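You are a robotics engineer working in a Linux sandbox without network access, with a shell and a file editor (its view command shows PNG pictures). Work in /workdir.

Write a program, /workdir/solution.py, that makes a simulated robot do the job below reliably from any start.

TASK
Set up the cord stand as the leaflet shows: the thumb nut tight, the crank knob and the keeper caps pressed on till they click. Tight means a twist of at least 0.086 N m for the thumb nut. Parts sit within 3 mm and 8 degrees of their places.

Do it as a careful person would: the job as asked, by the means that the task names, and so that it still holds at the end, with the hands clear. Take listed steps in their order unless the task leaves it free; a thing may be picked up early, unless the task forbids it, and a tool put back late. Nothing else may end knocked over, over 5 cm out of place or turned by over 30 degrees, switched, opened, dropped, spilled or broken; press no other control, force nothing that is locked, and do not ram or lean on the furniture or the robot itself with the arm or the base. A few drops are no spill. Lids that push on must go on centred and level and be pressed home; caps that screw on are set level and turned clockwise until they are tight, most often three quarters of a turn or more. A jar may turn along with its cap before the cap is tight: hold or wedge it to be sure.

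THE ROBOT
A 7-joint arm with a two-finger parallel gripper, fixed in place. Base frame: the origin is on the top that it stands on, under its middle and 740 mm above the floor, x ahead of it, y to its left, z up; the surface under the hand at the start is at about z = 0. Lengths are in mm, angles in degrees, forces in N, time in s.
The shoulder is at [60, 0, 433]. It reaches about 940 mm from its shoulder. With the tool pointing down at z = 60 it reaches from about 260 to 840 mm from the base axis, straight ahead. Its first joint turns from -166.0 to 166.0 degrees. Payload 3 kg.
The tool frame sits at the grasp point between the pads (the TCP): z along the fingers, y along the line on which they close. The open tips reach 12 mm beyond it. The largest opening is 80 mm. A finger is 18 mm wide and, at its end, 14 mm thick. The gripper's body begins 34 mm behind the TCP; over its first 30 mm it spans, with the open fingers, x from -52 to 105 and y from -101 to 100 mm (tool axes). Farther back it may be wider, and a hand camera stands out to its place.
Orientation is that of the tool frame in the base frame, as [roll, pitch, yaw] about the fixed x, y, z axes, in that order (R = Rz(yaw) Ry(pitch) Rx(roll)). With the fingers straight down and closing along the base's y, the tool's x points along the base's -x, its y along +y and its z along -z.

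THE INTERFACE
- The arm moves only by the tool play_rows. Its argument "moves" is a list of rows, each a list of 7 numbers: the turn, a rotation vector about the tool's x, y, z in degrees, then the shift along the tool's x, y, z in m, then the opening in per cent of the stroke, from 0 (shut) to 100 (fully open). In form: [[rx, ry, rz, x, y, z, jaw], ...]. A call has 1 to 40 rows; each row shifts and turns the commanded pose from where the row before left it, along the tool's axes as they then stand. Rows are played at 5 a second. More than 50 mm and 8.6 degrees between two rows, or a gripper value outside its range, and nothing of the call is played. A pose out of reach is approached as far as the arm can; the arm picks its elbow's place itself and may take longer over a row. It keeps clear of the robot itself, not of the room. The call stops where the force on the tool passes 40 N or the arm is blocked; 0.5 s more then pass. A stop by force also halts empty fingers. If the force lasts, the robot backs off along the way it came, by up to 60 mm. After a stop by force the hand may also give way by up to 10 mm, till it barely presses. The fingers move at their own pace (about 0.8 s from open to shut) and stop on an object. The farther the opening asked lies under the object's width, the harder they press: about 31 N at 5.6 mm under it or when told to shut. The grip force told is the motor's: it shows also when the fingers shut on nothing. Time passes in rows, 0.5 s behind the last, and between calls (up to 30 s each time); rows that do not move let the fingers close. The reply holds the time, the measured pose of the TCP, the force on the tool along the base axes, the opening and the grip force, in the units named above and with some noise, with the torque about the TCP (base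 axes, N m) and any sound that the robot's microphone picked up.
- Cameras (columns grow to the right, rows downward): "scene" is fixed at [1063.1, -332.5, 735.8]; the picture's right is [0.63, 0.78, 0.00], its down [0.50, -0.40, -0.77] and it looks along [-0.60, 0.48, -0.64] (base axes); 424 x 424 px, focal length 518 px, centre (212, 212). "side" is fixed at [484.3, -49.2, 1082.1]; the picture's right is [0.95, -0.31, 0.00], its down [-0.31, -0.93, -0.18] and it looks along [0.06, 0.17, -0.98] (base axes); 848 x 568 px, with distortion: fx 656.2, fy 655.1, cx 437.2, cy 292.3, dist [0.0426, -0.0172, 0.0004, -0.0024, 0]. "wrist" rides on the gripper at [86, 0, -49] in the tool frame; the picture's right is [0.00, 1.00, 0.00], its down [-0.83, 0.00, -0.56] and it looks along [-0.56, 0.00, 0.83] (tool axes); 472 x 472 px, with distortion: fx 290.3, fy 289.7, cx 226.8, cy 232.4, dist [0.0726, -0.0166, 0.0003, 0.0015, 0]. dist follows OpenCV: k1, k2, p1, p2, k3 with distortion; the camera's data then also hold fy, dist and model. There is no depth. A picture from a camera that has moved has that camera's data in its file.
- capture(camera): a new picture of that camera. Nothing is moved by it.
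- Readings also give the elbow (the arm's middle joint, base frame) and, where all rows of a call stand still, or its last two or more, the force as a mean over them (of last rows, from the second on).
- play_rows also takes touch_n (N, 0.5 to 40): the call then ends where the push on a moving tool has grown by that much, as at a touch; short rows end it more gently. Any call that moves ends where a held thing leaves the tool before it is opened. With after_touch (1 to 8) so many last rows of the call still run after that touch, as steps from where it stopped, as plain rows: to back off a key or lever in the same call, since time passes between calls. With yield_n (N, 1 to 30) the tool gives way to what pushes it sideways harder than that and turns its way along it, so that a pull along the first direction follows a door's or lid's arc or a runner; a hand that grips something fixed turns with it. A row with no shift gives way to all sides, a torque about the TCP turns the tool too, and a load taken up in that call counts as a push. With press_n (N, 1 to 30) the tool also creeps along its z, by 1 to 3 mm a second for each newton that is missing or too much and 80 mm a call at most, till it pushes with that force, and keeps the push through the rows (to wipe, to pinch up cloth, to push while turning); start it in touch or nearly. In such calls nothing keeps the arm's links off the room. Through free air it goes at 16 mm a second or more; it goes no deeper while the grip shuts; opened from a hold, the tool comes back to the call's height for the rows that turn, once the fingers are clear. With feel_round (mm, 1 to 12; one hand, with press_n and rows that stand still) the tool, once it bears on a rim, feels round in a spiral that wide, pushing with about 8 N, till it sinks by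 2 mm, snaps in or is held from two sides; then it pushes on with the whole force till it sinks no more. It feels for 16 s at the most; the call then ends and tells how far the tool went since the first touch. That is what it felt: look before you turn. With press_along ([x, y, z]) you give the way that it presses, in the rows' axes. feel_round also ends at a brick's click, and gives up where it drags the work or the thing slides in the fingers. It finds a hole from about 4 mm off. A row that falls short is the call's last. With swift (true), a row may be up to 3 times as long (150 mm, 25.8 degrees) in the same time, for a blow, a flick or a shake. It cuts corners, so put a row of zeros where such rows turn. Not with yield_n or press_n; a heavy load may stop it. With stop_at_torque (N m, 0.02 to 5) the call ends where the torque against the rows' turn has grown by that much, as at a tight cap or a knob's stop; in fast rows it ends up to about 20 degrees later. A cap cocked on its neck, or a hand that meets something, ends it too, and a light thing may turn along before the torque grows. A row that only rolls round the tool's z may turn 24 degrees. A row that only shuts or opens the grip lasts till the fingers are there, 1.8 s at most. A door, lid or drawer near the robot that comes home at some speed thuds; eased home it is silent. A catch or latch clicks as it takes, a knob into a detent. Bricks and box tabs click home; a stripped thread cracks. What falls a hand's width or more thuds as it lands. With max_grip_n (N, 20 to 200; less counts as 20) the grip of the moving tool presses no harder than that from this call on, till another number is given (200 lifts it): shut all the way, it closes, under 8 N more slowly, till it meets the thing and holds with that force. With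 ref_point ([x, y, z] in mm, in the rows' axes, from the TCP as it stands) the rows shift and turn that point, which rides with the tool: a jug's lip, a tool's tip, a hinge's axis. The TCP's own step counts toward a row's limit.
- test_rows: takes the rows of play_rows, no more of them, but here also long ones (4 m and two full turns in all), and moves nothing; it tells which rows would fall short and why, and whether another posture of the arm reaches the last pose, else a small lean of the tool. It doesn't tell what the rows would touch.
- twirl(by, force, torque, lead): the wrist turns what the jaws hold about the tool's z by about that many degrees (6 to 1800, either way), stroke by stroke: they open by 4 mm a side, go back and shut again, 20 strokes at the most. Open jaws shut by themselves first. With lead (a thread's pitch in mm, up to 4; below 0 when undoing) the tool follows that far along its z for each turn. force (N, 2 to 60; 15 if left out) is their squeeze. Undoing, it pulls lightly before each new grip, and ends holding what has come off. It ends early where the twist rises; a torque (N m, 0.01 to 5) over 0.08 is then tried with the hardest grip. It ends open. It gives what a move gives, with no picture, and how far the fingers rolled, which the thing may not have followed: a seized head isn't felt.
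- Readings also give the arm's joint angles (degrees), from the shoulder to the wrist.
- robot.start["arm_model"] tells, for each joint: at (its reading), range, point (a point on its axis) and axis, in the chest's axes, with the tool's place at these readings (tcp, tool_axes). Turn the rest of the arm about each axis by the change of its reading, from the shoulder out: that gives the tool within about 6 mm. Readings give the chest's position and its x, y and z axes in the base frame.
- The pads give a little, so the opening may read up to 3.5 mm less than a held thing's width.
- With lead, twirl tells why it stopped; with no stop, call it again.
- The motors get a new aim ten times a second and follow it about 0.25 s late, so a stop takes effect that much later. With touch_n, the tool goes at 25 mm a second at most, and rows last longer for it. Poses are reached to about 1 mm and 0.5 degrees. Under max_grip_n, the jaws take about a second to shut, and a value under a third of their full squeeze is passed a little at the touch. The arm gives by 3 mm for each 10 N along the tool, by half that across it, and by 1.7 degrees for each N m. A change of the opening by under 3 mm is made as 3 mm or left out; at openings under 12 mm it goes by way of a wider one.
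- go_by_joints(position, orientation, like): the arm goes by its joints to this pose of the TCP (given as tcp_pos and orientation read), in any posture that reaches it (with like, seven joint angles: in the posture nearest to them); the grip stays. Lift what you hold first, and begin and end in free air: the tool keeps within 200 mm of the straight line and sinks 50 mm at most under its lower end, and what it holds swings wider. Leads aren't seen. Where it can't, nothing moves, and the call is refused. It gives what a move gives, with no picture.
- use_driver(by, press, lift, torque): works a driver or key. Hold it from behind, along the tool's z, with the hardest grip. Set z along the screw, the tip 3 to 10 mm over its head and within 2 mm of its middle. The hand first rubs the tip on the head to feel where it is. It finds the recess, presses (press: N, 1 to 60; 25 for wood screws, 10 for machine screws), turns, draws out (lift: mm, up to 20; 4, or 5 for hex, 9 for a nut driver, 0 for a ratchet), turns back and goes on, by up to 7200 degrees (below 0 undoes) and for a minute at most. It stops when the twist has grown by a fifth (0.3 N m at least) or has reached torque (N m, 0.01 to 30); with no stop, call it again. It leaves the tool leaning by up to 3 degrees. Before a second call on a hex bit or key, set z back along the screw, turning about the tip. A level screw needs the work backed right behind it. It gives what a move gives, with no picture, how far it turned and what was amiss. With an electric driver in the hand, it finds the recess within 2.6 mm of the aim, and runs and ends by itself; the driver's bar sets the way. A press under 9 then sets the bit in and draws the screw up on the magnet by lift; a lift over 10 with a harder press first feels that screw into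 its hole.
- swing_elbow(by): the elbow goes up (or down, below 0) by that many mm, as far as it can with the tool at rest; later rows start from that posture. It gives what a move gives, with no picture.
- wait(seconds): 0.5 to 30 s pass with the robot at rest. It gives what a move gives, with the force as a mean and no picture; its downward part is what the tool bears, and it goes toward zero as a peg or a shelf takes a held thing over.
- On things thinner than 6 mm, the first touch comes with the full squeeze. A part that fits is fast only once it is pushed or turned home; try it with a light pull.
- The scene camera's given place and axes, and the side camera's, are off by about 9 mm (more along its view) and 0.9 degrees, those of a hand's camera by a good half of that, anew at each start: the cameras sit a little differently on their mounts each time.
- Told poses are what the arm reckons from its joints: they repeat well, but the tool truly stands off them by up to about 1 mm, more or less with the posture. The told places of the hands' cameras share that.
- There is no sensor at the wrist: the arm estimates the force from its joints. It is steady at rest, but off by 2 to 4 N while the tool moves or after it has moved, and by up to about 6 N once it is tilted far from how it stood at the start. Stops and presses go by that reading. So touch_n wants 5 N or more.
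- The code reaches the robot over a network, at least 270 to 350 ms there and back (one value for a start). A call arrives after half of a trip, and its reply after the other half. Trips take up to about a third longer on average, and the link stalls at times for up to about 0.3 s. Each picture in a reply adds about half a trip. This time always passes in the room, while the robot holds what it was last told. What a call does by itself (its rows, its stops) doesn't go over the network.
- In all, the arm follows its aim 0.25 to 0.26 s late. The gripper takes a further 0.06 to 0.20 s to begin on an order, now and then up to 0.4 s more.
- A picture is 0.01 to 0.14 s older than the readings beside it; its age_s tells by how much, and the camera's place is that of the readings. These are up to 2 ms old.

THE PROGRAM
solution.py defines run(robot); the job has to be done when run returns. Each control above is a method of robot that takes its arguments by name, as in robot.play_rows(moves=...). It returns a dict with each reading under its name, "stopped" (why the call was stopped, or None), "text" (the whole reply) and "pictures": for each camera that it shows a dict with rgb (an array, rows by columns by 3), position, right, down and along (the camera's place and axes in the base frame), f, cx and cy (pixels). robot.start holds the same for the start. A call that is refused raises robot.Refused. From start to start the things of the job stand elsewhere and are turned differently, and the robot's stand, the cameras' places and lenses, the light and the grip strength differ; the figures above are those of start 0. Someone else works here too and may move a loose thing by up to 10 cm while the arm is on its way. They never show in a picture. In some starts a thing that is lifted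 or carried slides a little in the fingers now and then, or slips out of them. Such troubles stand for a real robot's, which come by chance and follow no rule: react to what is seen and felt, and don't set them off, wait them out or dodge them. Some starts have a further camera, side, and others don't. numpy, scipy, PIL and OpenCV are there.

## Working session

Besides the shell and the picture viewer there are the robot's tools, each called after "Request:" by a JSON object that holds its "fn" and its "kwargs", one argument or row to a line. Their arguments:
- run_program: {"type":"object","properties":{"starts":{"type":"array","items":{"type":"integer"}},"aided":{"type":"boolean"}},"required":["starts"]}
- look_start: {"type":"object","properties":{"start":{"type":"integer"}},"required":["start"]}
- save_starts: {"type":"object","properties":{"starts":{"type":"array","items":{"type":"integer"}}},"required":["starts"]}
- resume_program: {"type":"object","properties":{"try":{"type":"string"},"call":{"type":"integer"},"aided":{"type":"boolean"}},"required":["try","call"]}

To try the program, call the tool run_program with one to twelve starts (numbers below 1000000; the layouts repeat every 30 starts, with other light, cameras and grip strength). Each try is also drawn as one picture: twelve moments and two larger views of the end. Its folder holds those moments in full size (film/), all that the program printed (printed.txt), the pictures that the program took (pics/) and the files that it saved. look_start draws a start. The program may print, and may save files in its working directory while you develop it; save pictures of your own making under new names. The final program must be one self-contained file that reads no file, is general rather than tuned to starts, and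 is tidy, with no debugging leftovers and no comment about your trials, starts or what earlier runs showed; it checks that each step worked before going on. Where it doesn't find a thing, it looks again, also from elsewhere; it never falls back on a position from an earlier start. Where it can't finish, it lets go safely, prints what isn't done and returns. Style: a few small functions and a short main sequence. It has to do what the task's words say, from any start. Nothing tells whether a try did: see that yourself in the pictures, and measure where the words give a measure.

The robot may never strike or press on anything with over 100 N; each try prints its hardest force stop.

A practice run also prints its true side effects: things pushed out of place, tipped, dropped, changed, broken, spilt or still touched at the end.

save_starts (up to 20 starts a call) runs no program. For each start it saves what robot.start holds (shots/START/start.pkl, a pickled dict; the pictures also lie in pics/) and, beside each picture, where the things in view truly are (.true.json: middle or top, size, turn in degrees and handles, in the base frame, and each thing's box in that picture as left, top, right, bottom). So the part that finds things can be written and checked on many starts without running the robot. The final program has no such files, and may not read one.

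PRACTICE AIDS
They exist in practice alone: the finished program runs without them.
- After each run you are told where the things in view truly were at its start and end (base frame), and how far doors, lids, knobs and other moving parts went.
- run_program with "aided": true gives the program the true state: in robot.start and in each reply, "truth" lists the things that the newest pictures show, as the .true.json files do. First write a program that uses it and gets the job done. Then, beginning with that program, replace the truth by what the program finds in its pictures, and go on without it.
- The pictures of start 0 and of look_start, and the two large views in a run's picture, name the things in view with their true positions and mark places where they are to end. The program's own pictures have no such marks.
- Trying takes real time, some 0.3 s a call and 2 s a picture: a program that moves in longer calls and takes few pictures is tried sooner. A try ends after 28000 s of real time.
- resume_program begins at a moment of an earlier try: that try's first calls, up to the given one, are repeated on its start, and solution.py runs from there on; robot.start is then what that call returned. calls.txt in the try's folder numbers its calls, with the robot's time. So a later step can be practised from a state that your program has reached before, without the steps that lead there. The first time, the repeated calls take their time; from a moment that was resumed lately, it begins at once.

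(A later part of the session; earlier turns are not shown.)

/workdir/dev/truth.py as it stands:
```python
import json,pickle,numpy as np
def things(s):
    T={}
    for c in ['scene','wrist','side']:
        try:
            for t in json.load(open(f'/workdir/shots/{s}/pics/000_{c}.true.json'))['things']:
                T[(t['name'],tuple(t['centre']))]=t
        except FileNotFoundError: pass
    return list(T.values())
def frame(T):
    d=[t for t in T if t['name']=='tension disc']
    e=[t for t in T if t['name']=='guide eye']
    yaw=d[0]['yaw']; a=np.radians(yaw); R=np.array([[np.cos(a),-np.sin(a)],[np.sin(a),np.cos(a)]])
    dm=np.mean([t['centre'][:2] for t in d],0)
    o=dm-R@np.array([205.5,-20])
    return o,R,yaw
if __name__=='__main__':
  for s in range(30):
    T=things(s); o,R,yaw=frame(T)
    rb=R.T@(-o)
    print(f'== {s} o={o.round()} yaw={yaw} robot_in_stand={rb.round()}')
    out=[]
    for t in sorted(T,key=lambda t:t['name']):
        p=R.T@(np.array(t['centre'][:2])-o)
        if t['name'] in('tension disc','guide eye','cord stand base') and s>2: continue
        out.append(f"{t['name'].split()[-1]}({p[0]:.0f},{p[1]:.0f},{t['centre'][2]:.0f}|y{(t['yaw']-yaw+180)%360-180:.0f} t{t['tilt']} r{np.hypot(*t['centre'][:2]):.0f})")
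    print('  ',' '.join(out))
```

```bash
cd /workdir; sed -i "s/(t\['yaw'\]-yaw+180)/(t.get('yaw',0)-yaw+180)/; s/t{t\['tilt'\]}/t{t.get('tilt')}/" dev/truth.py; python3 dev/truth.py | tail -52; python3 -c "
import sys; sys.path.insert(0,'dev')
from truth import *
seen=set()
for s in range(30):
  for t in things(s):
    if t['name'] not in seen: seen.add(t['name']); print(s,t)
"
```

```text
== 4 o=[516. 184.] yaw=-135.0 robot_in_stand=[ 495. -235.]
   cloth(419,247,22|y135 tNone r487) spool(-227,65,37|y128 t0 r781) spool(24,115,37|y-92 t0 r586) leaflet(66,290,133|y2 t0 r677) knob(300,-88,17|y-36 t90 r244) cap(-282,-231,8|y-129 t0 r777) cap(-230,-241,8|y-138 t0 r725) cap(175,-143,8|y81 t0 r333) wheel(217,102,21|y-105 t0 r437) roller(361,-43,7|y129 t0 r234) spring(215,-103,17|y-60 t0 r309) nut(-14,-185,7|y174 t0 r511)
== 5 o=[ 445. -285.] yaw=180.0 robot_in_stand=[ 445. -285.]
   spool(-258,41,37|y-37 t0 r775) spool(-25,117,37|y8 t0 r618) knob(284,-14,17|y130 t90 r315) cap(-255,-158,8|y76 t0 r711) cap(-319,-98,8|y8 t0 r787) cap(-22,-180,8|y3 t0 r479) wheel(223,79,21|y131 t0 r426) roller(279,-141,12|y-2 t90 r220) spring(380,-92,8|y-59 t0 r204) nut(74,-165,7|y-168 t0 r390)
== 6 o=[552. 149.] yaw=-135.0 robot_in_stand=[ 495. -285.]
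   cloth(420,246,22|y135 tNone r536) spool(-292,97,37|y-130 t0 r875) spool(-183,42,37|y153 t0 r753) leaflet(10,246,133|y3 t0 r720) knob(256,-82,17|y-174 t90 r314) cap(-341,-81,8|y145 t0 r861) cap(-295,-38,17|y63 t0 r828) cap(-48,-135,8|y-12 t0 r563) wheel(221,68,21|y99 t0 r448) roller(318,-38,7|y-28 t0 r304) spring(288,-118,17|y26 t0 r267) nut(51,-103,16|y-1 t0 r480)
== 7 o=[516. 114.] yaw=-135.0 robot_in_stand=[ 445. -284.]
   spool(-266,46,37|y0 t0 r785) spool(-184,65,37|y0 t0 r720) knob(321,-100,8|y-41 t90 r222) cap(-382,-164,8|y-35 t0 r836) cap(-318,-82,8|y148 t0 r790) cap(73,-115,17|y19 t0 r409) wheel(208,66,21|y0 t0 r423) roller(297,-178,7|y118 t0 r182) spring(314,-40,5|y90 t90 r278) nut(-75,-127,10|y135 t44 r544)
== 8 o=[ 113. -516.] yaw=135.0 robot_in_stand=[ 445. -285.]
   spool(-276,113,37|y81 t0 r823) spool(49,118,37|y97 t0 r565) board(0,0,10|y0 t0 r528) knob(201,-177,8|y86 t90 r267) cap(-250,-223,8|y-67 t0 r698) cap(-271,-172,8|y-102 t0 r724) cap(-46,-182,8|y-96 t0 r501) wheel(204,118,21|y-96 t0 r469) roller(261,-160,7|y-87 t0 r222) spring(214,-84,17|y111 t0 r306) nut(62,-205,7|y-104 t0 r391)
== 9 o=[375. -28.] yaw=-135.0 robot_in_stand=[ 245. -285.]
   spool(-290,38,37|y-17 t0 r625) spool(-120,116,37|y-81 t0 r543) leaflet(73,276,133|y-2 t0 r586) knob(332,-10,8|y-3 t90 r288) cap(-247,-207,8|y-22 t0 r498) cap(-291,-154,8|y66 t0 r552) cap(-185,-115,17|y168 t0 r462) wheel(208,65,21|y0 t0 r352) roller(345,-112,7|y-41 t0 r200) spring(425,-31,8|y-28 t0 r312) nut(-88,-176,7|y-126 t0 r351)
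== 10 o=[516. 184.] yaw=-135.0 robot_in_stand=[ 495. -235.]
   cloth(419,247,22|y135 tNone r487) spool(-274,97,37|y171 t0 r837) spool(-65,136,33|y-18 t15 r672) leaflet(-0,270,133|y0 t0 r707) knob(272,-35,17|y48 t90 r299) cap(-265,-67,17|y-49 t0 r778) cap(-285,-164,8|y97 t0 r782) cap(-167,-159,8|y-19 t180 r666) wheel(211,94,21|y-131 t0 r434) roller(300,-188,7|y-19 t0 r201) spring(331,-40,8|y122 t0 r255) nut(-120,-169,7|y94 t0 r618)
== 11 o=[516. 114.] yaw=-135.0 robot_in_stand=[ 445. -284.]
   spool(-304,141,33|y-16 t13 r861) spool(-87,133,34|y-170 t18 r676) board(0,1,10|y0 t0 r528) knob(258,-171,8|y-98 t90 r219) cap(-261,-193,8|y104 t0 r712) cap(-212,-153,8|y49 t180 r671) cap(-21,-222,8|y-48 t0 r470) wheel(208,66,21|y0 t0 r423) roller(280,-115,16|y98 t0 r236) spring(408,-16,8|y170 t0 r271) nut(27,-178,7|y70 t0 r431)
== 12 o=[516. 184.] yaw=-135.0 robot_in_stand=[ 495. -235.]
   spool(-301,59,37|y75 t0 r849) spool(-217,145,32|y-178 t11 r807) leaflet(48,281,133|y1 t0 r683) knob(235,-172,8|y131 t90 r267) cap(-234,-135,8|y-23 t0 r735) cap(-304,-34,17|y-41 t0 r824) cap(-69,-141,10|y-174 t90 r571) wheel(206,83,21|y121 t0 r429) roller(387,-15,7|y176 t0 r245) spring(275,-50,17|y175 t0 r287) nut(65,-101,16|y-2 t0 r450)
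== 13 o=[ 523. -120.] yaw=-45.0 robot_in_stand=[-455. -285.]
   spool(-290,78,37|y23 t0 r398) spool(-194,61,37|y175 t0 r433) leaflet(-41,278,133|y2 t0 r699) knob(288,-43,17|y167 t90 r782) handle(-415,200,30|y0 t0 r487) cap(-263,-66,17|y53 t0 r292) cap(-318,-52,8|y-151 t0 r271) cap(-58,-160,8|y47 t0 r416) wheel(220,86,21|y-3 t0 r771) roller(209,-232,7|y152 t0 r666) spring(352,-84,8|y177 t0 r832) nut(5,-102,16|y-169 t0 r495)
== 14 o=[516. 184.] yaw=-135.0 robot_in_stand=[ 495. -235.]
   cloth(419,247,22|y135 tNone r487) spool(-269,65,37|y0 t0 r820) spool(-98,131,34|y-172 t19 r697) leaflet(-29,276,133|y2 t0 r731) knob(258,-151,8|y-75 t90 r251) cap(-272,-282,8|y-139 t0 r768) cap(-212,15,17|y-21 t0 r750) cap(22,-197,8|y151 t0 r474) wheel(208,65,21|y0 t0 r415) roller(379,-51,7|y-172 t0 r217) spring(215,-148,8|y-117 t0 r293) nut(176,-72,16|y-40 t0 r358)
== 15 o=[ 523. -191.] yaw=-45.0 robot_in_stand=[-505. -235.]
   spool(-256,38,37|y-1 t0 r369) spool(-184,65,37|y0 t0 r439) leaflet(-94,246,133|y3 t0 r633) knob(224,-152,8|y101 t90 r734) cap(-339,-96,8|y-50 t0 r217) cap(-295,-55,17|y42 t0 r277) cap(-180,-197,8|y162 t0 r328) wheel(208,65,21|y0 t0 r773) roller(319,-22,7|y168 t0 r851) spring(271,-190,8|y150 t0 r778) nut(122,-169,7|y-174 t0 r631)
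== 16 o=[ 149. -481.] yaw=135.0 robot_in_stand=[ 445. -235.]
   spool(-276,48,37|y33 t0 r775) spool(-185,49,37|y38 t0 r691) board(-0,-0,10|y0 t0 r504) knob(319,-80,8|y27 t90 r200) cap(-227,-192,8|y-1 t0 r674) cap(-316,-195,8|y-106 t0 r763) cap(-96,-166,8|y36 t0 r546) wheel(208,102,21|y-82 t0 r412) roller(382,-55,7|y-18 t0 r191) spring(207,-93,17|y-7 t0 r277) nut(123,-183,7|y156 t0 r326)
== 17 o=[505. 235.] yaw=0.0 robot_in_stand=[-505. -235.]
   spool(-293,50,37|y-72 t0 r355) spool(-185,30,37|y-89 t0 r415) knob(242,-107,17|y-79 t90 r758) cap(-287,-134,8|y125 t0 r240) cap(-203,-186,8|y-3 t0 r306) cap(-91,-131,12|y-83 t31 r427) wheel(208,65,21|y0 t0 r774) roller(337,-152,7|y-31 t0 r846) spring(255,-194,8|y-176 t0 r761) nut(60,-127,11|y-163 t48 r575)
== 18 o=[552. 149.] yaw=-135.0 robot_in_stand=[ 495. -285.]
   spool(-288,95,37|y-117 t0 r871) spool(-208,63,37|y-102 t0 r785) board(0,-1,10|y0 t0 r571) knob(272,-131,12|y-83 t118 r271) cap(-191,-133,8|y-132 t0 r703) cap(-345,-71,8|y-59 t0 r868) cap(76,-108,17|y-10 t0 r455) wheel(206,85,21|y-83 t0 r469) roller(394,-45,7|y-115 t0 r260) spring(205,-154,8|y153 t0 r318) nut(-37,-133,7|y-26 t0 r554)
== 19 o=[505. 235.] yaw=0.0 robot_in_stand=[-505. -235.]
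   spool(-268,65,37|y0 t0 r382) spool(-196,60,37|y-94 t0 r427) leaflet(-48,289,133|y1 t0 r695) knob(220,-100,17|y38 t90 r737) cap(-347,-109,8|y-160 t0 r202) cap(-321,27,8|y101 t0 r320) cap(77,-174,8|y147 t0 r585) wheel(201,101,21|y-22 t0 r782) roller(358,-53,7|y-42 t0 r882) spring(256,-169,8|y-150 t0 r764) nut(162,-179,7|y-70 t0 r669)
== 20 o=[516. 184.] yaw=-135.0 robot_in_stand=[ 495. -235.]
   spool(-321,73,33|y-90 t15 r871) spool(-185,87,37|y-34 t0 r752) board(-0,-0,10|y0 t0 r548) knob(210,-176,8|y-162 t90 r290) cap(-243,-236,8|y59 t0 r738) cap(-265,-169,8|y-32 t0 r763) cap(-91,-197,8|y39 t0 r587) wheel(208,65,21|y0 t0 r415) roller(334,-91,7|y140 t0 r215) spring(248,-132,8|y-136 t0 r267) nut(147,-115,16|y-45 t0 r368)
== 21 o=[516. 184.] yaw=-135.0 robot_in_stand=[ 495. -235.]
   spool(-297,46,37|y-144 t0 r840) spool(-71,116,37|y-4 t0 r666) board(-0,-0,10|y0 t0 r548) knob(284,-23,17|y140 t90 r299) cap(-282,-211,8|y11 t0 r777) cap(-379,-120,8|y-96 t0 r881) cap(157,-90,17|y-108 t0 r367) wheel(208,65,21|y0 t0 r415) roller(255,-168,7|y49 t0 r249) spring(315,-20,8|y-89 t0 r280) nut(172,-132,8|y-97 t18 r339)
== 22 o=[552. 149.] yaw=-135.0 robot_in_stand=[ 495. -285.]
   spool(-282,110,37|y-49 t0 r872) spool(-185,107,37|y-119 t0 r785) board(0,-1,10|y0 t0 r571) knob(353,-42,8|y158 t90 r282) cap(-301,-76,17|y82 t0 r823) cap(-359,-72,8|y57 t0 r880) cap(-113,-178,8|y115 t0 r618) wheel(223,96,21|y-74 t0 r468) roller(229,-154,7|y-63 t0 r297) spring(319,-108,8|y55 t0 r250) nut(41,-113,16|y174 t0 r486)
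== 23 o=[ 285. -455.] yaw=-90.0 robot_in_stand=[-455. -285.]
   spool(-284,75,37|y-35 t0 r399) spool(-184,65,37|y0 t0 r443) board(0,0,10|y0 t0 r537) knob(206,-177,8|y-48 t90 r670) cap(-282,-183,8|y89 t0 r201) cap(-293,-54,17|y-28 t0 r282) cap(-30,-214,8|y-69 t0 r431) wheel(208,65,21|y0 t0 r750) roller(242,-129,12|y-99 t30 r714) spring(311,-130,5|y39 t90 r782) nut(153,-185,7|y-137 t0 r616)
== 24 o=[ 445. -285.] yaw=-180.0 robot_in_stand=[ 445. -285.]
   spool(-274,135,33|y84 t15 r833) spool(-181,41,37|y113 t0 r706) board(0,0,10|y0 t0 r528) knob(234,-60,17|y152 t90 r308) cap(-224,-162,8|y-62 t180 r680) cap(-304,-276,8|y111 t0 r749) cap(-187,-239,8|y-123 t0 r634) wheel(208,65,21|y0 t0 r423) roller(227,-119,16|y169 t0 r274) spring(319,-72,8|y-32 t0 r247) nut(50,-171,7|y51 t0 r411)
== 25 o=[ 495. -285.] yaw=180.0 robot_in_stand=[ 495. -285.]
   spool(-268,65,37|y0 t0 r839) spool(-175,60,37|y-99 t0 r754) board(0,0,10|y0 t0 r571) knob(242,-102,17|y54 t90 r312) cap(-304,-113,17|y-135 t0 r817) cap(-270,-236,8|y-51 t0 r767) cap(121,-171,8|y159 t0 r391) wheel(206,102,21|y-113 t0 r483) roller(367,-14,7|y-165 t0 r300) spring(242,-65,17|y135 t0 r335) nut(-20,-197,7|y43 t0 r522)
== 26 o=[481. 149.] yaw=-135.0 robot_in_stand=[ 445. -235.]
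   spool(-299,97,37|y68 t0 r815) spool(-169,145,32|y93 t11 r722) board(0,1,10|y0 t0 r503) knob(346,-36,8|y147 t90 r223) cap(-269,-214,8|y-13 t0 r714) cap(-285,13,17|y-171 t0 r771) cap(-174,-166,8|y-101 t0 r623) wheel(208,66,21|y0 t0 r383) roller(254,-134,7|y156 t0 r217) spring(228,-84,17|y82 t0 r264) nut(-79,-189,7|y47 t0 r526)
== 27 o=[ 523. -191.] yaw=-45.0 robot_in_stand=[-505. -235.]
   spool(-285,100,37|y-67 t0 r400) spool(-41,142,32|y-80 t12 r598) leaflet(-81,276,133|y1 t0 r664) knob(337,-87,8|y9 t90 r855) cap(-212,-156,8|y173 t0 r304) cap(-323,-70,10|y84 t90 r245) cap(-84,-228,8|y-53 t0 r421) wheel(208,65,21|y0 t0 r773) roller(212,-183,7|y35 t0 r719) spring(370,-95,8|y4 t0 r887) nut(22,-159,7|y-148 t0 r532)
== 28 o=[516. 184.] yaw=-135.0 robot_in_stand=[ 495. -235.]
   spool(-292,118,37|y165 t0 r862) spool(-215,137,33|y-72 t15 r801) board(-0,-0,10|y0 t0 r548) knob(357,-74,8|y19 t90 r212) cap(-333,-149,8|y-118 t0 r832) cap(-257,-168,8|y-165 t0 r755) cap(-10,-188,8|y121 t0 r507) wheel(198,63,21|y-175 t0 r420) roller(290,-173,7|y158 t0 r214) spring(266,-87,17|y30 t0 r272) nut(141,-252,7|y-180 t0 r354)
== 29 o=[455. 285.] yaw=0.0 robot_in_stand=[-455. -285.]
   spool(-290,131,34|y-153 t18 r448) spool(-181,119,37|y123 t0 r488) leaflet(-30,281,133|y-1 t0 r708) knob(238,-181,8|y-74 t90 r701) cap(-260,-134,10|y4 t90 r247) cap(-226,-11,17|y90 t0 r357) cap(-130,-188,8|y-45 t0 r339) wheel(219,110,21|y-167 t0 r781) roller(289,-43,16|y-49 t0 r782) spring(344,-68,8|y16 t0 r828) nut(102,-129,8|y-25 t21 r578)
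0 {'name': 'cord spool', 'centre': [211.0, 374.0, 33.0], 'size': [51.0, 51.0, 55.0], 'yaw': -57.0, 'tilt': 14, 'foot_top_z': [-2.0, 68.0], 'box': [168, 199, 213, 243]}
0 {'name': 'guide eye', 'centre': [245.0, 220.0, 33.0], 'size': [8.0, 18.0, 47.0], 'yaw': 90.0, 'tilt': 0, 'foot_top_z': [9.0, 56.0], 'box': [227, 297, 242, 308]}
0 {'name': 'tension disc', 'centre': [683.0, 215.0, 19.0], 'size': [30.0, 30.0, 6.0], 'yaw': 0.0, 'tilt': 0, 'foot_top_z': [16.0, 22.0], 'box': [487, 217, 505, 235]}
0 {'name': 'tension spring', 'centre': [813.0, 108.0, 5.0], 'size': [12.0, 12.0, 16.0], 'yaw': -159.0, 'tilt': 90, 'foot_top_z': [-2.0, 13.0], 'box': [585, 259, 596, 269]}
0 {'name': 'measuring wheel', 'centre': [700.0, 338.0, 21.0], 'size': [80.0, 80.0, 24.0], 'yaw': 167.0, 'tilt': 0, 'foot_top_z': [9.0, 33.0], 'box': [458, 134, 505, 181]}
0 {'name': 'pinch roller', 'centre': [776.0, 62.0, 7.0], 'size': [24.0, 24.0, 14.0], 'yaw': -99.0, 'tilt': 0, 'foot_top_z': [0.0, 14.0], 'box': [571, 288, 587, 304]}
0 {'name': 'thumb nut', 'centre': [493.0, 63.0, 7.0], 'size': [25.0, 25.0, 13.0], 'yaw': 144.0, 'tilt': 0, 'foot_top_z': [0.0, 13.0], 'box': [408, 341, 424, 357]}
0 {'name': 'crank knob', 'centre': [792.0, 183.0, 17.0], 'size': [16.0, 16.0, 26.0], 'yaw': 135.0, 'tilt': 90, 'foot_top_z': [7.0, 27.0], 'box': [557, 216, 572, 234]}
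0 {'name': 'keeper cap', 'centre': [203.0, 121.0, 17.0], 'size': [20.0, 20.0, 16.0], 'yaw': 10.0, 'tilt': 0, 'foot_top_z': [9.0, 25.0], 'box': [222, 365, 238, 378]}
0 {'name': 'cord stand leaflet', 'centre': [482.0, 513.0, 133.0], 'size': [420.0, 193.0, 265.0], 'yaw': 2.0, 'tilt': 0, 'foot_top_z': [0.0, 265.0], 'box': [196, -3, 463, 187]}
0 {'name': 'cord stand base', 'centre': [505.0, 235.0, 51.0], 'size': [264.0, 150.0, 84.0], 'yaw': 0.0, 'tilt': 0, 'foot_top_z': [9.0, 93.0], 'box': [300, 182, 481, 314]}
1 {'name': 'green handle', 'centre': [485.0, -40.0, 30.0], 'size': [28.0, 28.0, 52.0], 'yaw': -90.0, 'tilt': 0, 'foot_top_z': [4.0, 56.0], 'box': [68, 363, 103, 388]}
3 {'name': 'cord stand parts board', 'centre': [495.0, -285.0, 10.0], 'size': [610.0, 240.0, 19.0], 'yaw': 180.0, 'tilt': 0, 'foot_top_z': [0.0, 19.0], 'box': [230, 128, 625, 464]}
4 {'name': 'blue cloth', 'centre': [394.0, -287.0, 22.0], 'corners': [[473.0, -228.0, 3.0], [394.0, -147.0, 1.0], [298.0, -390.0, 10.0], [372.0, -380.0, 2.0]], 'top_z': 65.0, 'own_corners': [[397.0, -321.0, 9.0], [298.0, -390.0, 10.0], [393.0, -363.0, 25.0], [396.0, -176.0, 1.0]], 'lies_open': 0.21, 'box': [650, 155, 810, 235]}
```

```bash
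cd /workdir; cat > dev/lib0.py <<'E'
import numpy as np, os, pickle
from scipy.spatial.transform import Rotation as Rot
def Rof(r): return Rot.from_euler('xyz', r['orientation'], degrees=True).as_matrix()
def unit(v): v=np.asarray(v,float); return v/np.linalg.norm(v)
def down(yaw):
    return Rot.from_euler('z',yaw,degrees=True).as_matrix()@np.diag([-1.,1,-1])
class Arm:
    def __init__(s,robot):
        s.robot=robot; s.take(robot.start); s.jaw=100
    def take(s,r):
        s.r=r; s.p=np.array(r['tcp_pos'],float); s.R=Rof(r); return r
    def rows(s,p,R,step=45,turn=8,jaw=None,p0=None,R0=None):
        p0=s.p if p0 is None else p0; R0=s.R if R0 is None else R0
        rv=Rot.from_matrix(R0.T@R).as_rotvec()
        n=int(max(1,np.ceil(np.linalg.norm(p-p0)/step),np.ceil(np.degrees(np.linalg.norm(rv))/turn)))
        out=[]
        for i in range(n):
            Ri=R0@Rot.from_rotvec(rv*i/n).as_matrix()
            out.append([*np.degrees(rv/n),*(Ri.T@(p-p0)/n/1000),s.jaw if jaw is None else jaw])
        return [[float(x) for x in r] for r in out]
    def go(s,p,R=None,step=45,turn=8,jaw=None,**kw):
        if jaw is not None: s.jaw=jaw
        R=s.R if R is None else R
        rows=s.rows(np.array(p,float),R,step,turn)
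        for i in range(0,len(rows),40): r=s.take(s.robot.play_rows(moves=rows[i:i+40],**kw))
        return r
CP=np.array([86,0,-49.]); CR=np.array([[0,1,0],[-.8277,0,-.5612],[-.5612,0,.8277]]).T
def cam_pose(eye,at,right):
    al=unit(np.array(at,float)-eye); ri=unit(right-al*np.dot(right,al)); dn=np.cross(al,ri)
    R=np.array([ri,dn,al]).T@CR.T
    return eye-R@CP,R
E
cat > solution.py <<'E'
import sys,os
sys.path.insert(0,'/workdir/dev')
from lib0 import *
def run(robot):
    print(os.getcwd(), [m for m in dir(robot) if not m.startswith('_')])
    a=Arm(robot)
    a.go([420,250,330],down(60))
    r=a.go([480,280,300],down(90))
    print(r['text']); print(r.keys(), r['pictures'].keys())
    r=robot.capture(camera='wrist'); print(r['text'], r.keys())
    n=unit([0,-265,150]); up=unit([0,150,265]); c=np.array([482,417+75,133.])
    for v in (75,-5,-75):
      for u in (-140,-47,47,140):
        at=c+up*v+np.array([u,0,0])
        d=unit(n+[0,0,0.35])
        p,R=cam_pose(at+d*150,at,np.array([1.,0,0]))
        print(p.round())
        r=a.go(p,R); print(r['stopped'],r['tcp_pos'],r['joint angles'])
        robot.capture(camera='wrist')
E
```

```text
(no output)
```

Request:
{"fn": "run_program", "kwargs": {
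  "starts": [0],
  "aided": true
}}

```text
start 0: the program ran to its end; ended at 33 s after 27 calls; force stops 4, the hardest at 42 N; side effects: cs base is still touched; picture: runs/004_start0/film.png
truly, at the start (base frame, mm): cord spool middle [211.0, 374.0, 33.0], turned -57.0 degrees; guide eye middle [245.0, 220.0, 33.0], turned 90.0 degrees; tension disc middle [683.0, 215.0, 19.0], turned 0.0 degrees; cord spool middle [411.0, 372.0, 33.0], turned 13.0 degrees; guide eye middle [315.0, 220.0, 33.0], turned 90.0 degrees; tension disc middle [738.0, 215.0, 19.0], turned 0.0 degrees; tension spring middle [813.0, 108.0, 5.0], turned -159.0 degrees; measuring wheel middle [700.0, 338.0, 21.0], turned 167.0 degrees; pinch roller middle [776.0, 62.0, 7.0], turned -99.0 degrees; thumb nut middle [493.0, 63.0, 7.0], turned 144.0 degrees; crank knob middle [792.0, 183.0, 17.0], turned 135.0 degrees; keeper cap middle [203.0, 121.0, 17.0], turned 10.0 degrees; keeper cap middle [290.0, 57.0, 8.0], turned -156.0 degrees; keeper cap middle [574.0, 51.0, 8.0], turned 3.0 degrees; cord stand leaflet middle [482.0, 513.0, 133.0], turned 2.0 degrees; cord stand base middle [505.0, 235.0, 51.0], turned 0.0 degrees
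truly, at the end (base frame, mm): cord spool middle [211.0, 374.0, 33.0], turned -57.0 degrees; guide eye middle [245.0, 220.0, 33.0], turned 90.0 degrees; tension disc middle [683.0, 215.0, 19.0], turned 0.0 degrees; cord spool middle [411.0, 372.0, 33.0], turned 13.0 degrees; guide eye middle [315.0, 220.0, 33.0], turned 90.0 degrees; tension disc middle [738.0, 215.0, 19.0], turned 0.0 degrees; tension spring middle [813.0, 108.0, 5.0], turned -159.0 degrees; measuring wheel middle [700.0, 338.0, 21.0], turned 167.0 degrees; pinch roller middle [776.0, 62.0, 7.0], turned -99.0 degrees; thumb nut middle [493.0, 63.0, 7.0], turned 144.0 degrees; crank knob middle [792.0, 183.0, 17.0], turned 135.0 degrees; keeper cap middle [203.0, 121.0, 17.0], turned 10.0 degrees; keeper cap middle [290.0, 57.0, 8.0], turned -156.0 degrees; keeper cap middle [574.0, 51.0, 8.0], turned 3.0 degrees; cord stand leaflet middle [482.0, 513.0, 133.0], turned 2.0 degrees; cord stand base middle [505.0, 235.0, 51.0], turned 0.0 degrees
/workdir/runs/004_start0 ['Refused', 'start']
time: 4.0
tcp_pos: [479.2, 279.9, 300.4]
orientation: [-180.0, 0.1, -90.1]
force: [-0.4, 0.4, 0.2]
ft_torque: [-0.15, 0.0, -0.05]
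finger_gap: 80.0
gripper_force: 0.1
joint angles: [45.0, 3.6, -11.2, 135.4, 1.2, 41.0, -57.0]
elbow: [143.1, 59.9, 743.0]
joints allow a turn about the tool's z of: [170.0, -150.0]
chest position: [-0.0, -0.0, 432.8]
chest axes: [[1.0, 0.0, 0.0], [0.0, 1.0, 0.0], [0.0, 0.0, 1.0]]
dict_keys(['stopped', 'text', 'time', 'tcp_pos', 'orientation', 'force', 'ft_torque', 'finger_gap', 'gripper_force', 'joint angles', 'elbow', "joints allow a turn about the tool's z of", 'chest position', 'chest axes', 'truth', 'pictures']) dict_keys([])
taken dict_keys(['stopped', 'text', 'taken', 'truth', 'pictures'])
[342. 455. 209.]
None [342.8, 454.1, 210.1] [39.8, 24.8, 4.8, 141.7, 131.9, 69.2, 8.7]
[435. 455. 209.]
None [434.7, 454.6, 208.8] [35.8, 30.9, 1.4, 129.5, 122.2, 68.2, 16.3]
[529. 455. 209.]
None [529.2, 455.1, 210.2] [34.1, 38.3, -2.8, 115.0, 115.3, 68.5, 25.1]
[622. 455. 209.]
None [621.8, 454.7, 208.9] [30.7, 48.0, -4.4, 97.4, 109.2, 69.1, 34.7]
[342. 415. 140.]
None [342.0, 416.7, 138.5] [36.1, 36.4, 2.9, 140.2, 128.6, 76.7, 1.4]
[435. 415. 140.]
None [435.3, 415.0, 140.0] [32.6, 40.4, -0.5, 128.2, 120.1, 74.6, 10.1]
[529. 415. 140.]
None [529.0, 416.2, 139.2] [31.0, 46.8, -4.1, 113.2, 113.7, 73.8, 20.2]
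[622. 415. 140.]
None [621.6, 413.9, 140.4] [29.5, 55.1, -7.3, 96.3, 110.2, 74.0, 29.3]
[342. 381.  79.]
stopped in row 6: the force on the tool passed its limit at 40 N (the readings are from after the stop); the commanded pose is now the measured one [456.8, 395.8, 105.1] [30.6, 46.5, -1.9, 123.7, 118.2, 76.5, 9.1]
[435. 381.  79.]
stopped in row 1: the force on the tool passed its limit at 42 N (the readings are from after the stop); the commanded pose is now the measured one [454.5, 394.6, 102.3] [31.0, 46.2, -2.1, 123.6, 117.0, 75.0, 10.0]
[529. 381.  79.]
stopped in row 2: the force on the tool passed its limit at 40 N (the readings are from after the stop); the commanded pose is now the measured one [457.1, 396.7, 103.1] [30.7, 46.7, -1.9, 123.1, 117.1, 75.5, 10.0]
[622. 381.  79.]
stopped in row 2: the force on the tool passed its limit at 40 N (the readings are from after the stop); the commanded pose is now the measured one [479.5, 396.4, 101.1] [29.9, 48.3, -2.4, 119.5, 115.7, 75.3, 12.0]
```

```bash
cd /workdir; ls runs/004_start0 runs/004_start0/pics; cat runs/004_start0/calls.txt | cut -c1-200 | head; cat > dev/mont.py <<'E'
import cv2,numpy as np,sys
def mont(files,out,cols=3,scale=1.0,crop=None):
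    ims=[]
    for f in files:
        im=cv2.imread(f)
        if crop: im=im[crop[1]:crop[3],crop[0]:crop[2]]
        if scale!=1: im=cv2.resize(im,None,fx=scale,fy=scale,interpolation=cv2.INTER_CUBIC if scale>1 else cv2.INTER_AREA)
        im=im.copy(); cv2.putText(im,f.split('/')[-1][:-4],(3,14),0,0.45,(0,0,255),1); ims.append(im)
    h=max(i.shape[0] for i in ims); w=max(i.shape[1] for i in ims)
    ims=[np.pad(i,((0,h-i.shape[0]),(0,w-i.shape[1]),(0,0))) for i in ims]
    while len(ims)%cols: ims.append(ims[0]*0)
    cv2.imwrite(out,np.vstack([np.hstack(ims[i:i+cols]) for i in range(0,len(ims),cols)]))
if __name__=='__main__':
    import argparse
    p=argparse.ArgumentParser(); p.add_argument('f',nargs='+'); p.add_argument('-o',default='/tmp/a.png'); p.add_argument('-c',type=int,default=3); p.add_argument('-s',type=float,default=1); p.add_argument('-x',default=None)
    a=p.parse_args(); mont(a.f,a.o,a.c,a.s,[int(v) for v in a.x.split(',')] if a.x else None)
E
python3 dev/mont.py $(ls runs/004_start0/pics/*wrist.png | sed -n 3,10p) -c 4 -s 1
```

```text
runs/004_start0:
calls.txt
film
film.png
pics
printed.txt
solution.py

runs/004_start0/pics:
000_scene.json
000_scene.png
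000_side.json
000_side.png
000_wrist.json
000_wrist.png
003_wrist.json
003_wrist.png
006_wrist.json
006_wrist.png
008_wrist.json
008_wrist.png
010_wrist.json
010_wrist.png
013_wrist.json
013_wrist.png
015_wrist.json
015_wrist.png
017_wrist.json
017_wrist.png
020_wrist.json
020_wrist.png
022_wrist.json
022_wrist.png
024_wrist.json
024_wrist.png
027_wrist.json
027_wrist.png
029_wrist.json
029_wrist.png
031_wrist.json
031_wrist.png
1 2.3 s play_rows
2 4.0 s play_rows
3 4.3 s capture
4 10.2 s play_rows
5 10.5 s capture
6 12.1 s play_rows
7 12.4 s capture
8 14.2 s play_rows
9 14.5 s capture
10 16.1 s play_rows
```

View /tmp/a.png

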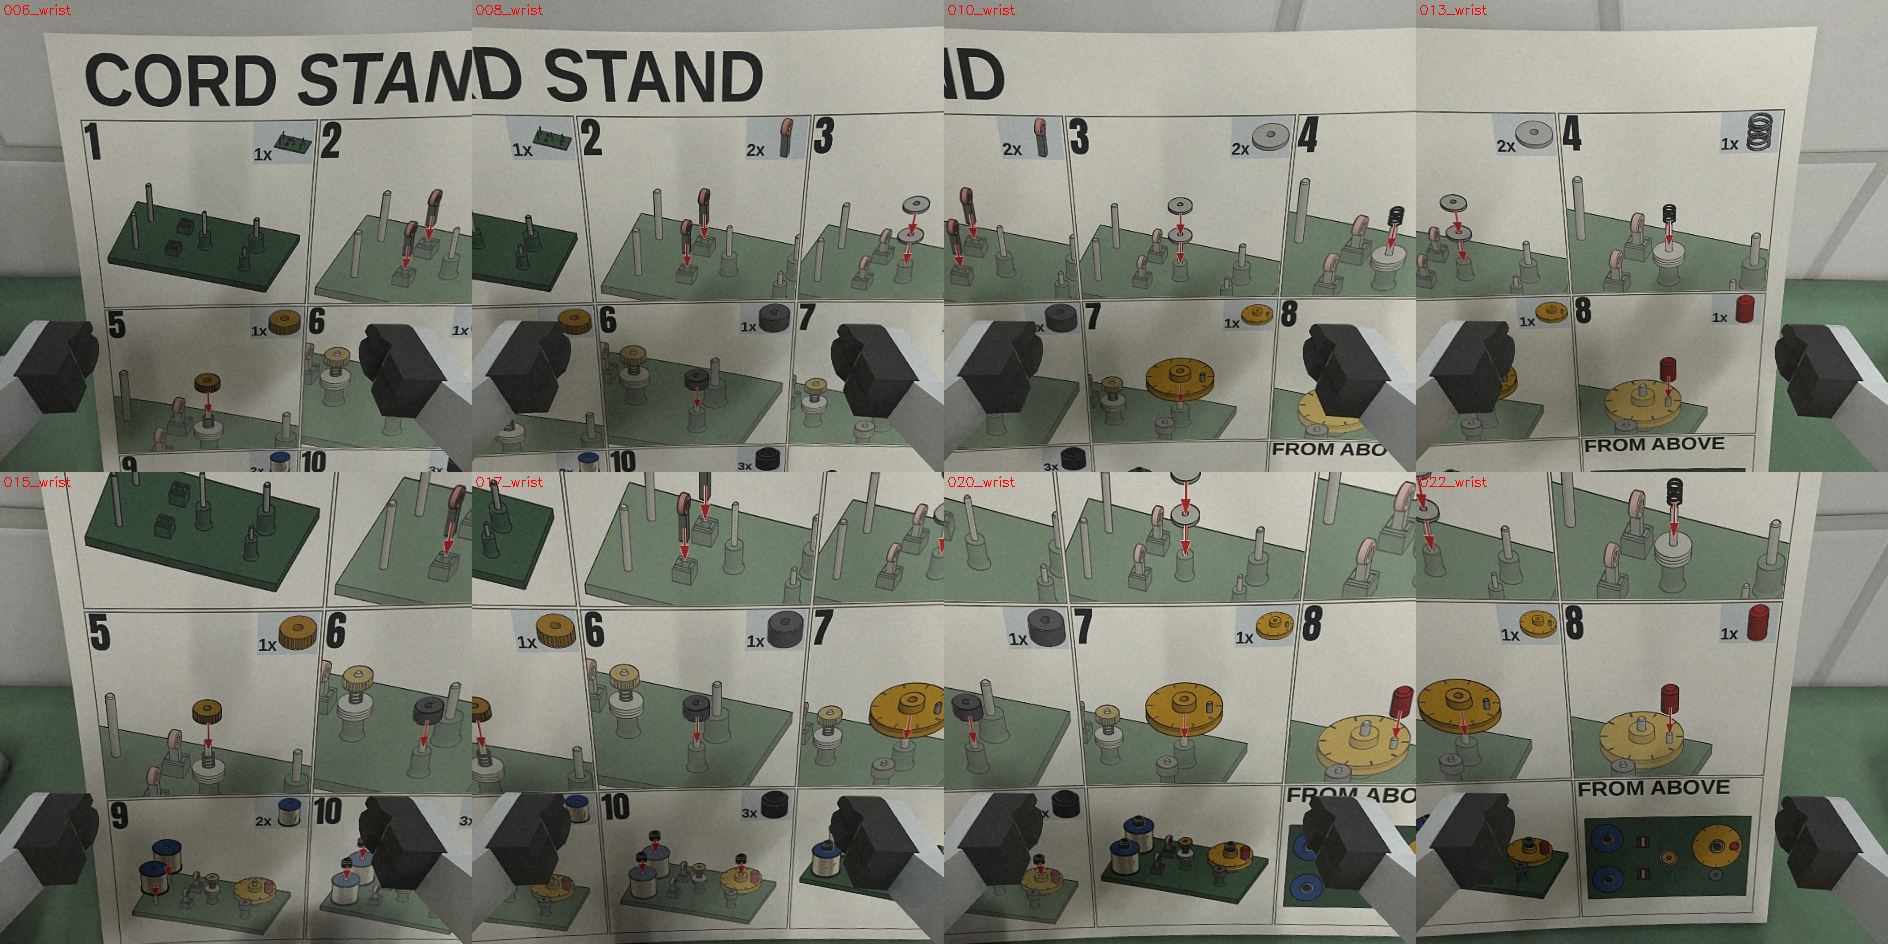

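```bash
cd /workdir; python3 dev/mont.py runs/004_start0/pics/0{17,20,22,27}_wrist.png -c 2 -s 2 -x 0,130,472,472
```

```text
(no output)
```

View /tmp/a.png

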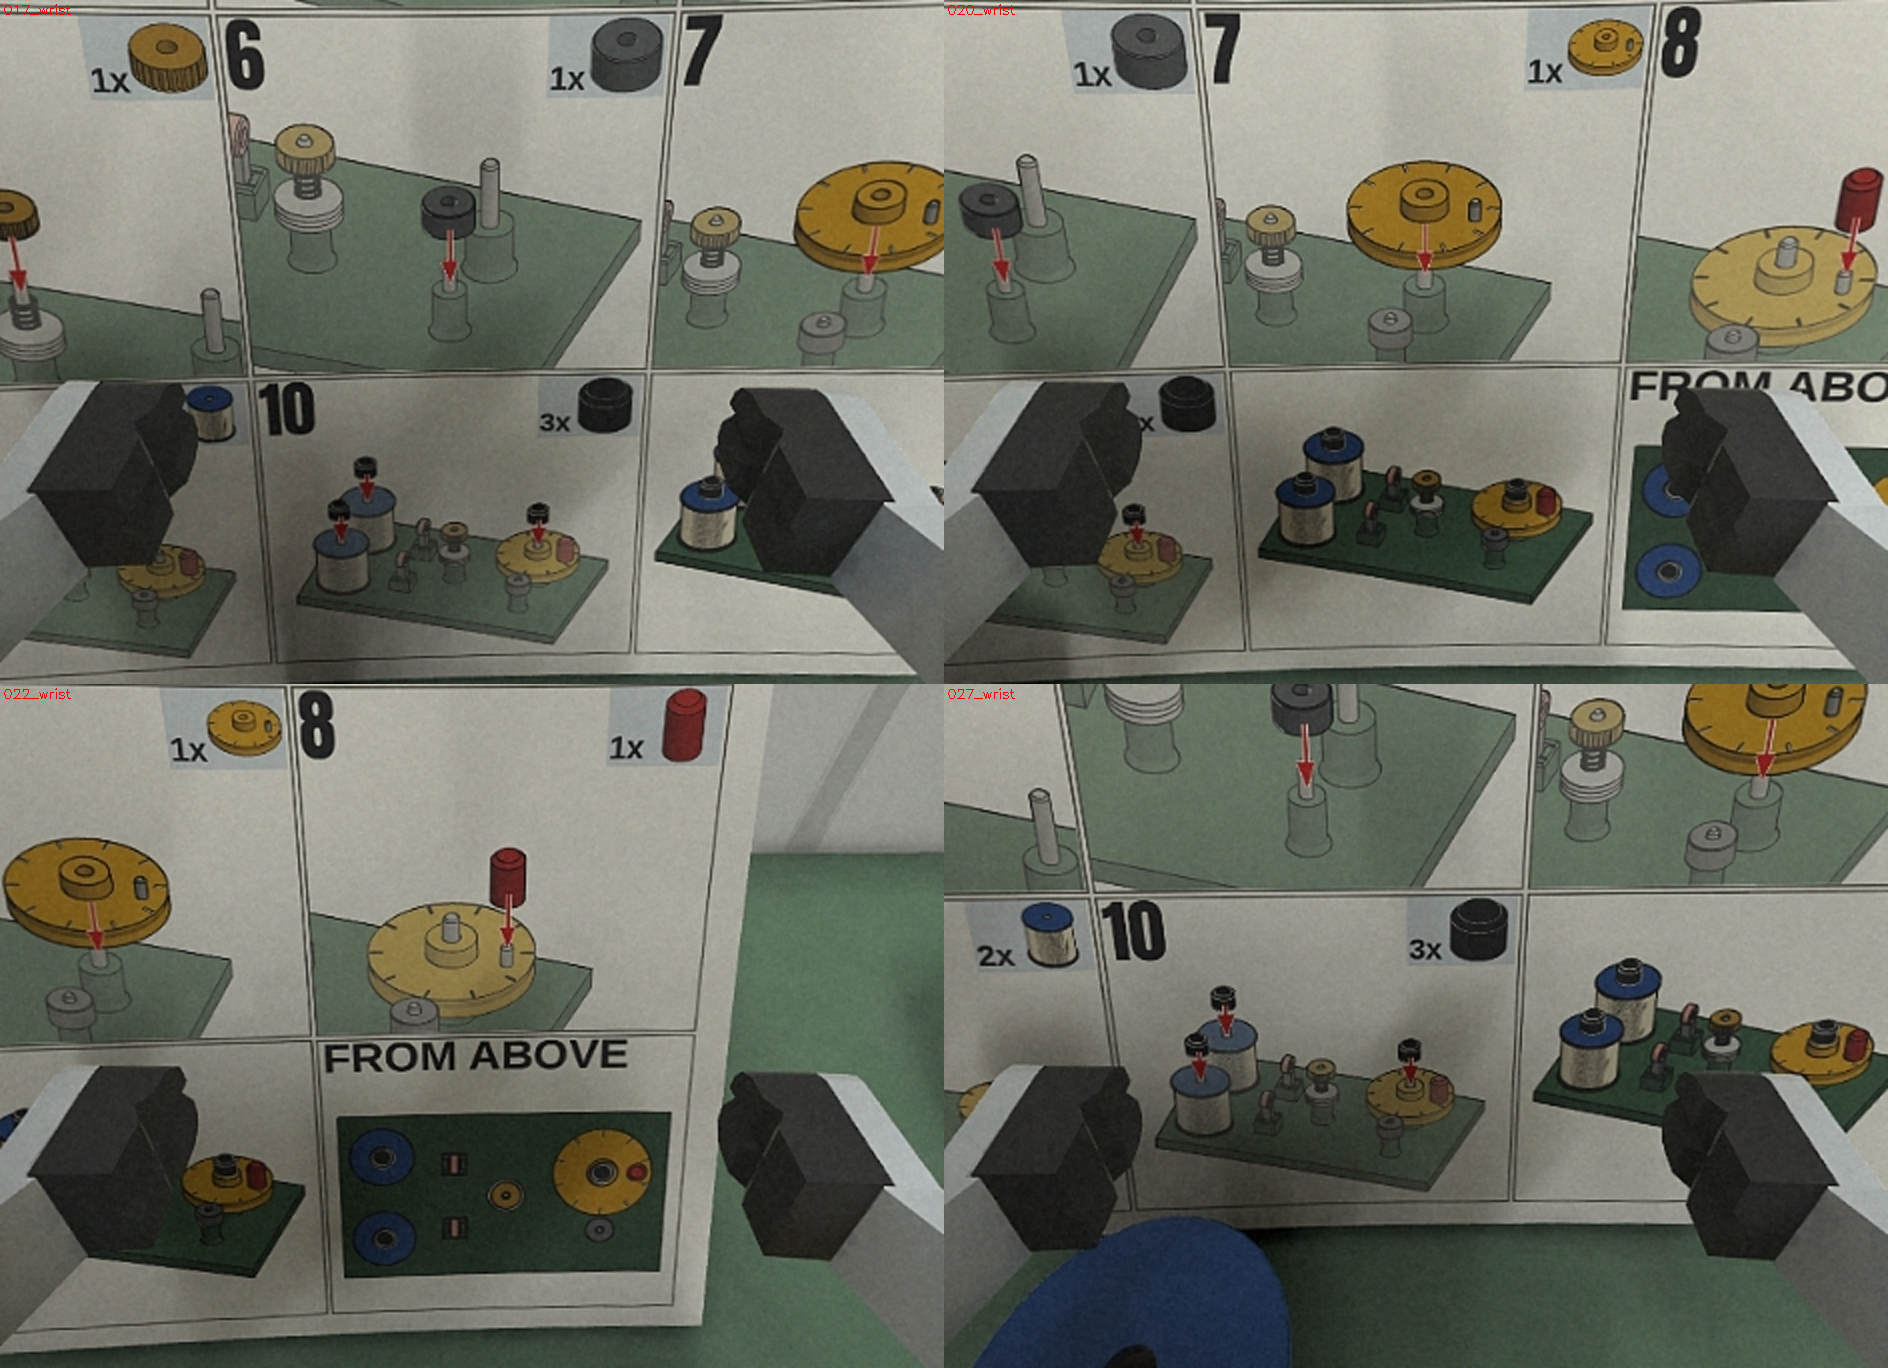

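View /workdir/runs/004_start0/film.png

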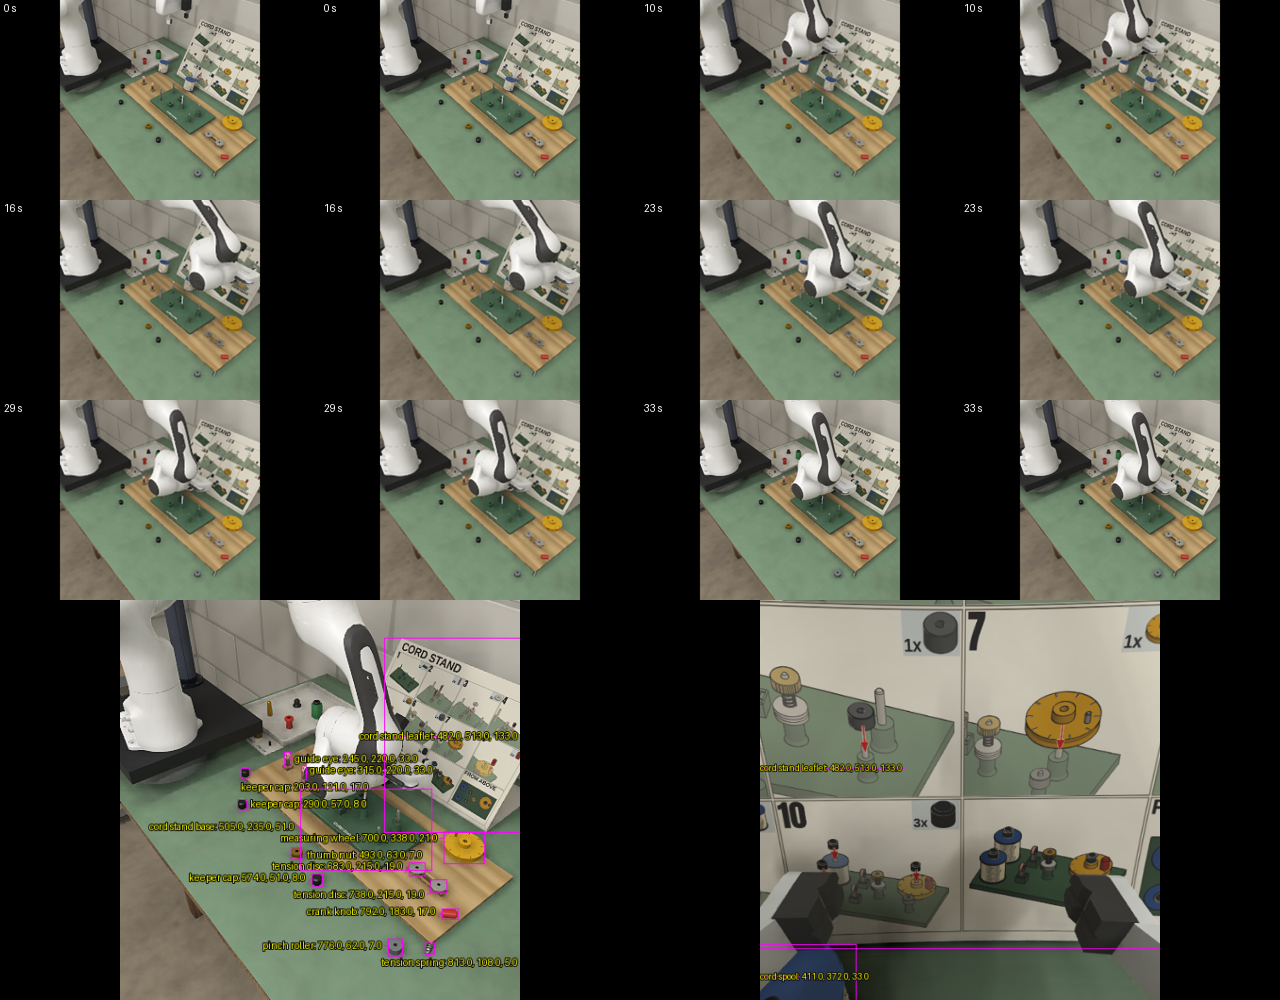

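```bash
cd /workdir; cat > solution.py <<'E'
import sys,os
sys.path.insert(0,'/workdir/dev')
from lib0 import *
def run(robot):
    a=Arm(robot); log=[]
    def view(at,yaw,z,lean=0):
        R=down(yaw)@Rot.from_euler('y',lean,degrees=True).as_matrix()
        al=R@CR[:,2]; 
        d=unit(al-0.12*(R@CR[:,1]))
        cz=z+(R@CP)[2]
        eye=np.array(at,float)-d*(cz-at[2])/-d[2]
        r=a.go(eye-R@CP,R); r=a.take(robot.wait(seconds=0.5))
        c=robot.capture(camera='wrist'); log.append((r,c['pictures']['wrist']))
        print(r['stopped'],r['tcp_pos'],r['orientation'],r['joint angles'])
    a.go([420,200,330],down(0))
    for yaw in (0,45,90): view([505,235,30],yaw,170)
    for at in ([420,235,40],[505,235,40],[590,235,40]): view(at,90,125)
    for at in ([590,235,40],[505,235,40],[420,235,40]): view(at,0,125)
    view([280,220,30],0,110)
    view([280,220,30],60,90)
    a.go(a.p+[0,0,100])
    view([505,235,30],-45,170)
    view([505,235,30],-90,200)
    view([710,215,20],0,110)
    view([710,215,20],0,50)
    view([700,338,20],0,60)
    view([792,183,17],0,50)
    view([813,108,5],0,40)
    view([776,62,5],0,40)
    view([574,51,5],0,40)
    view([493,63,5],0,40)
    a.go(a.p+[0,0,150])
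    pickle.dump(log,open('log.pkl','wb'))
E
```

```text
(no output)
```

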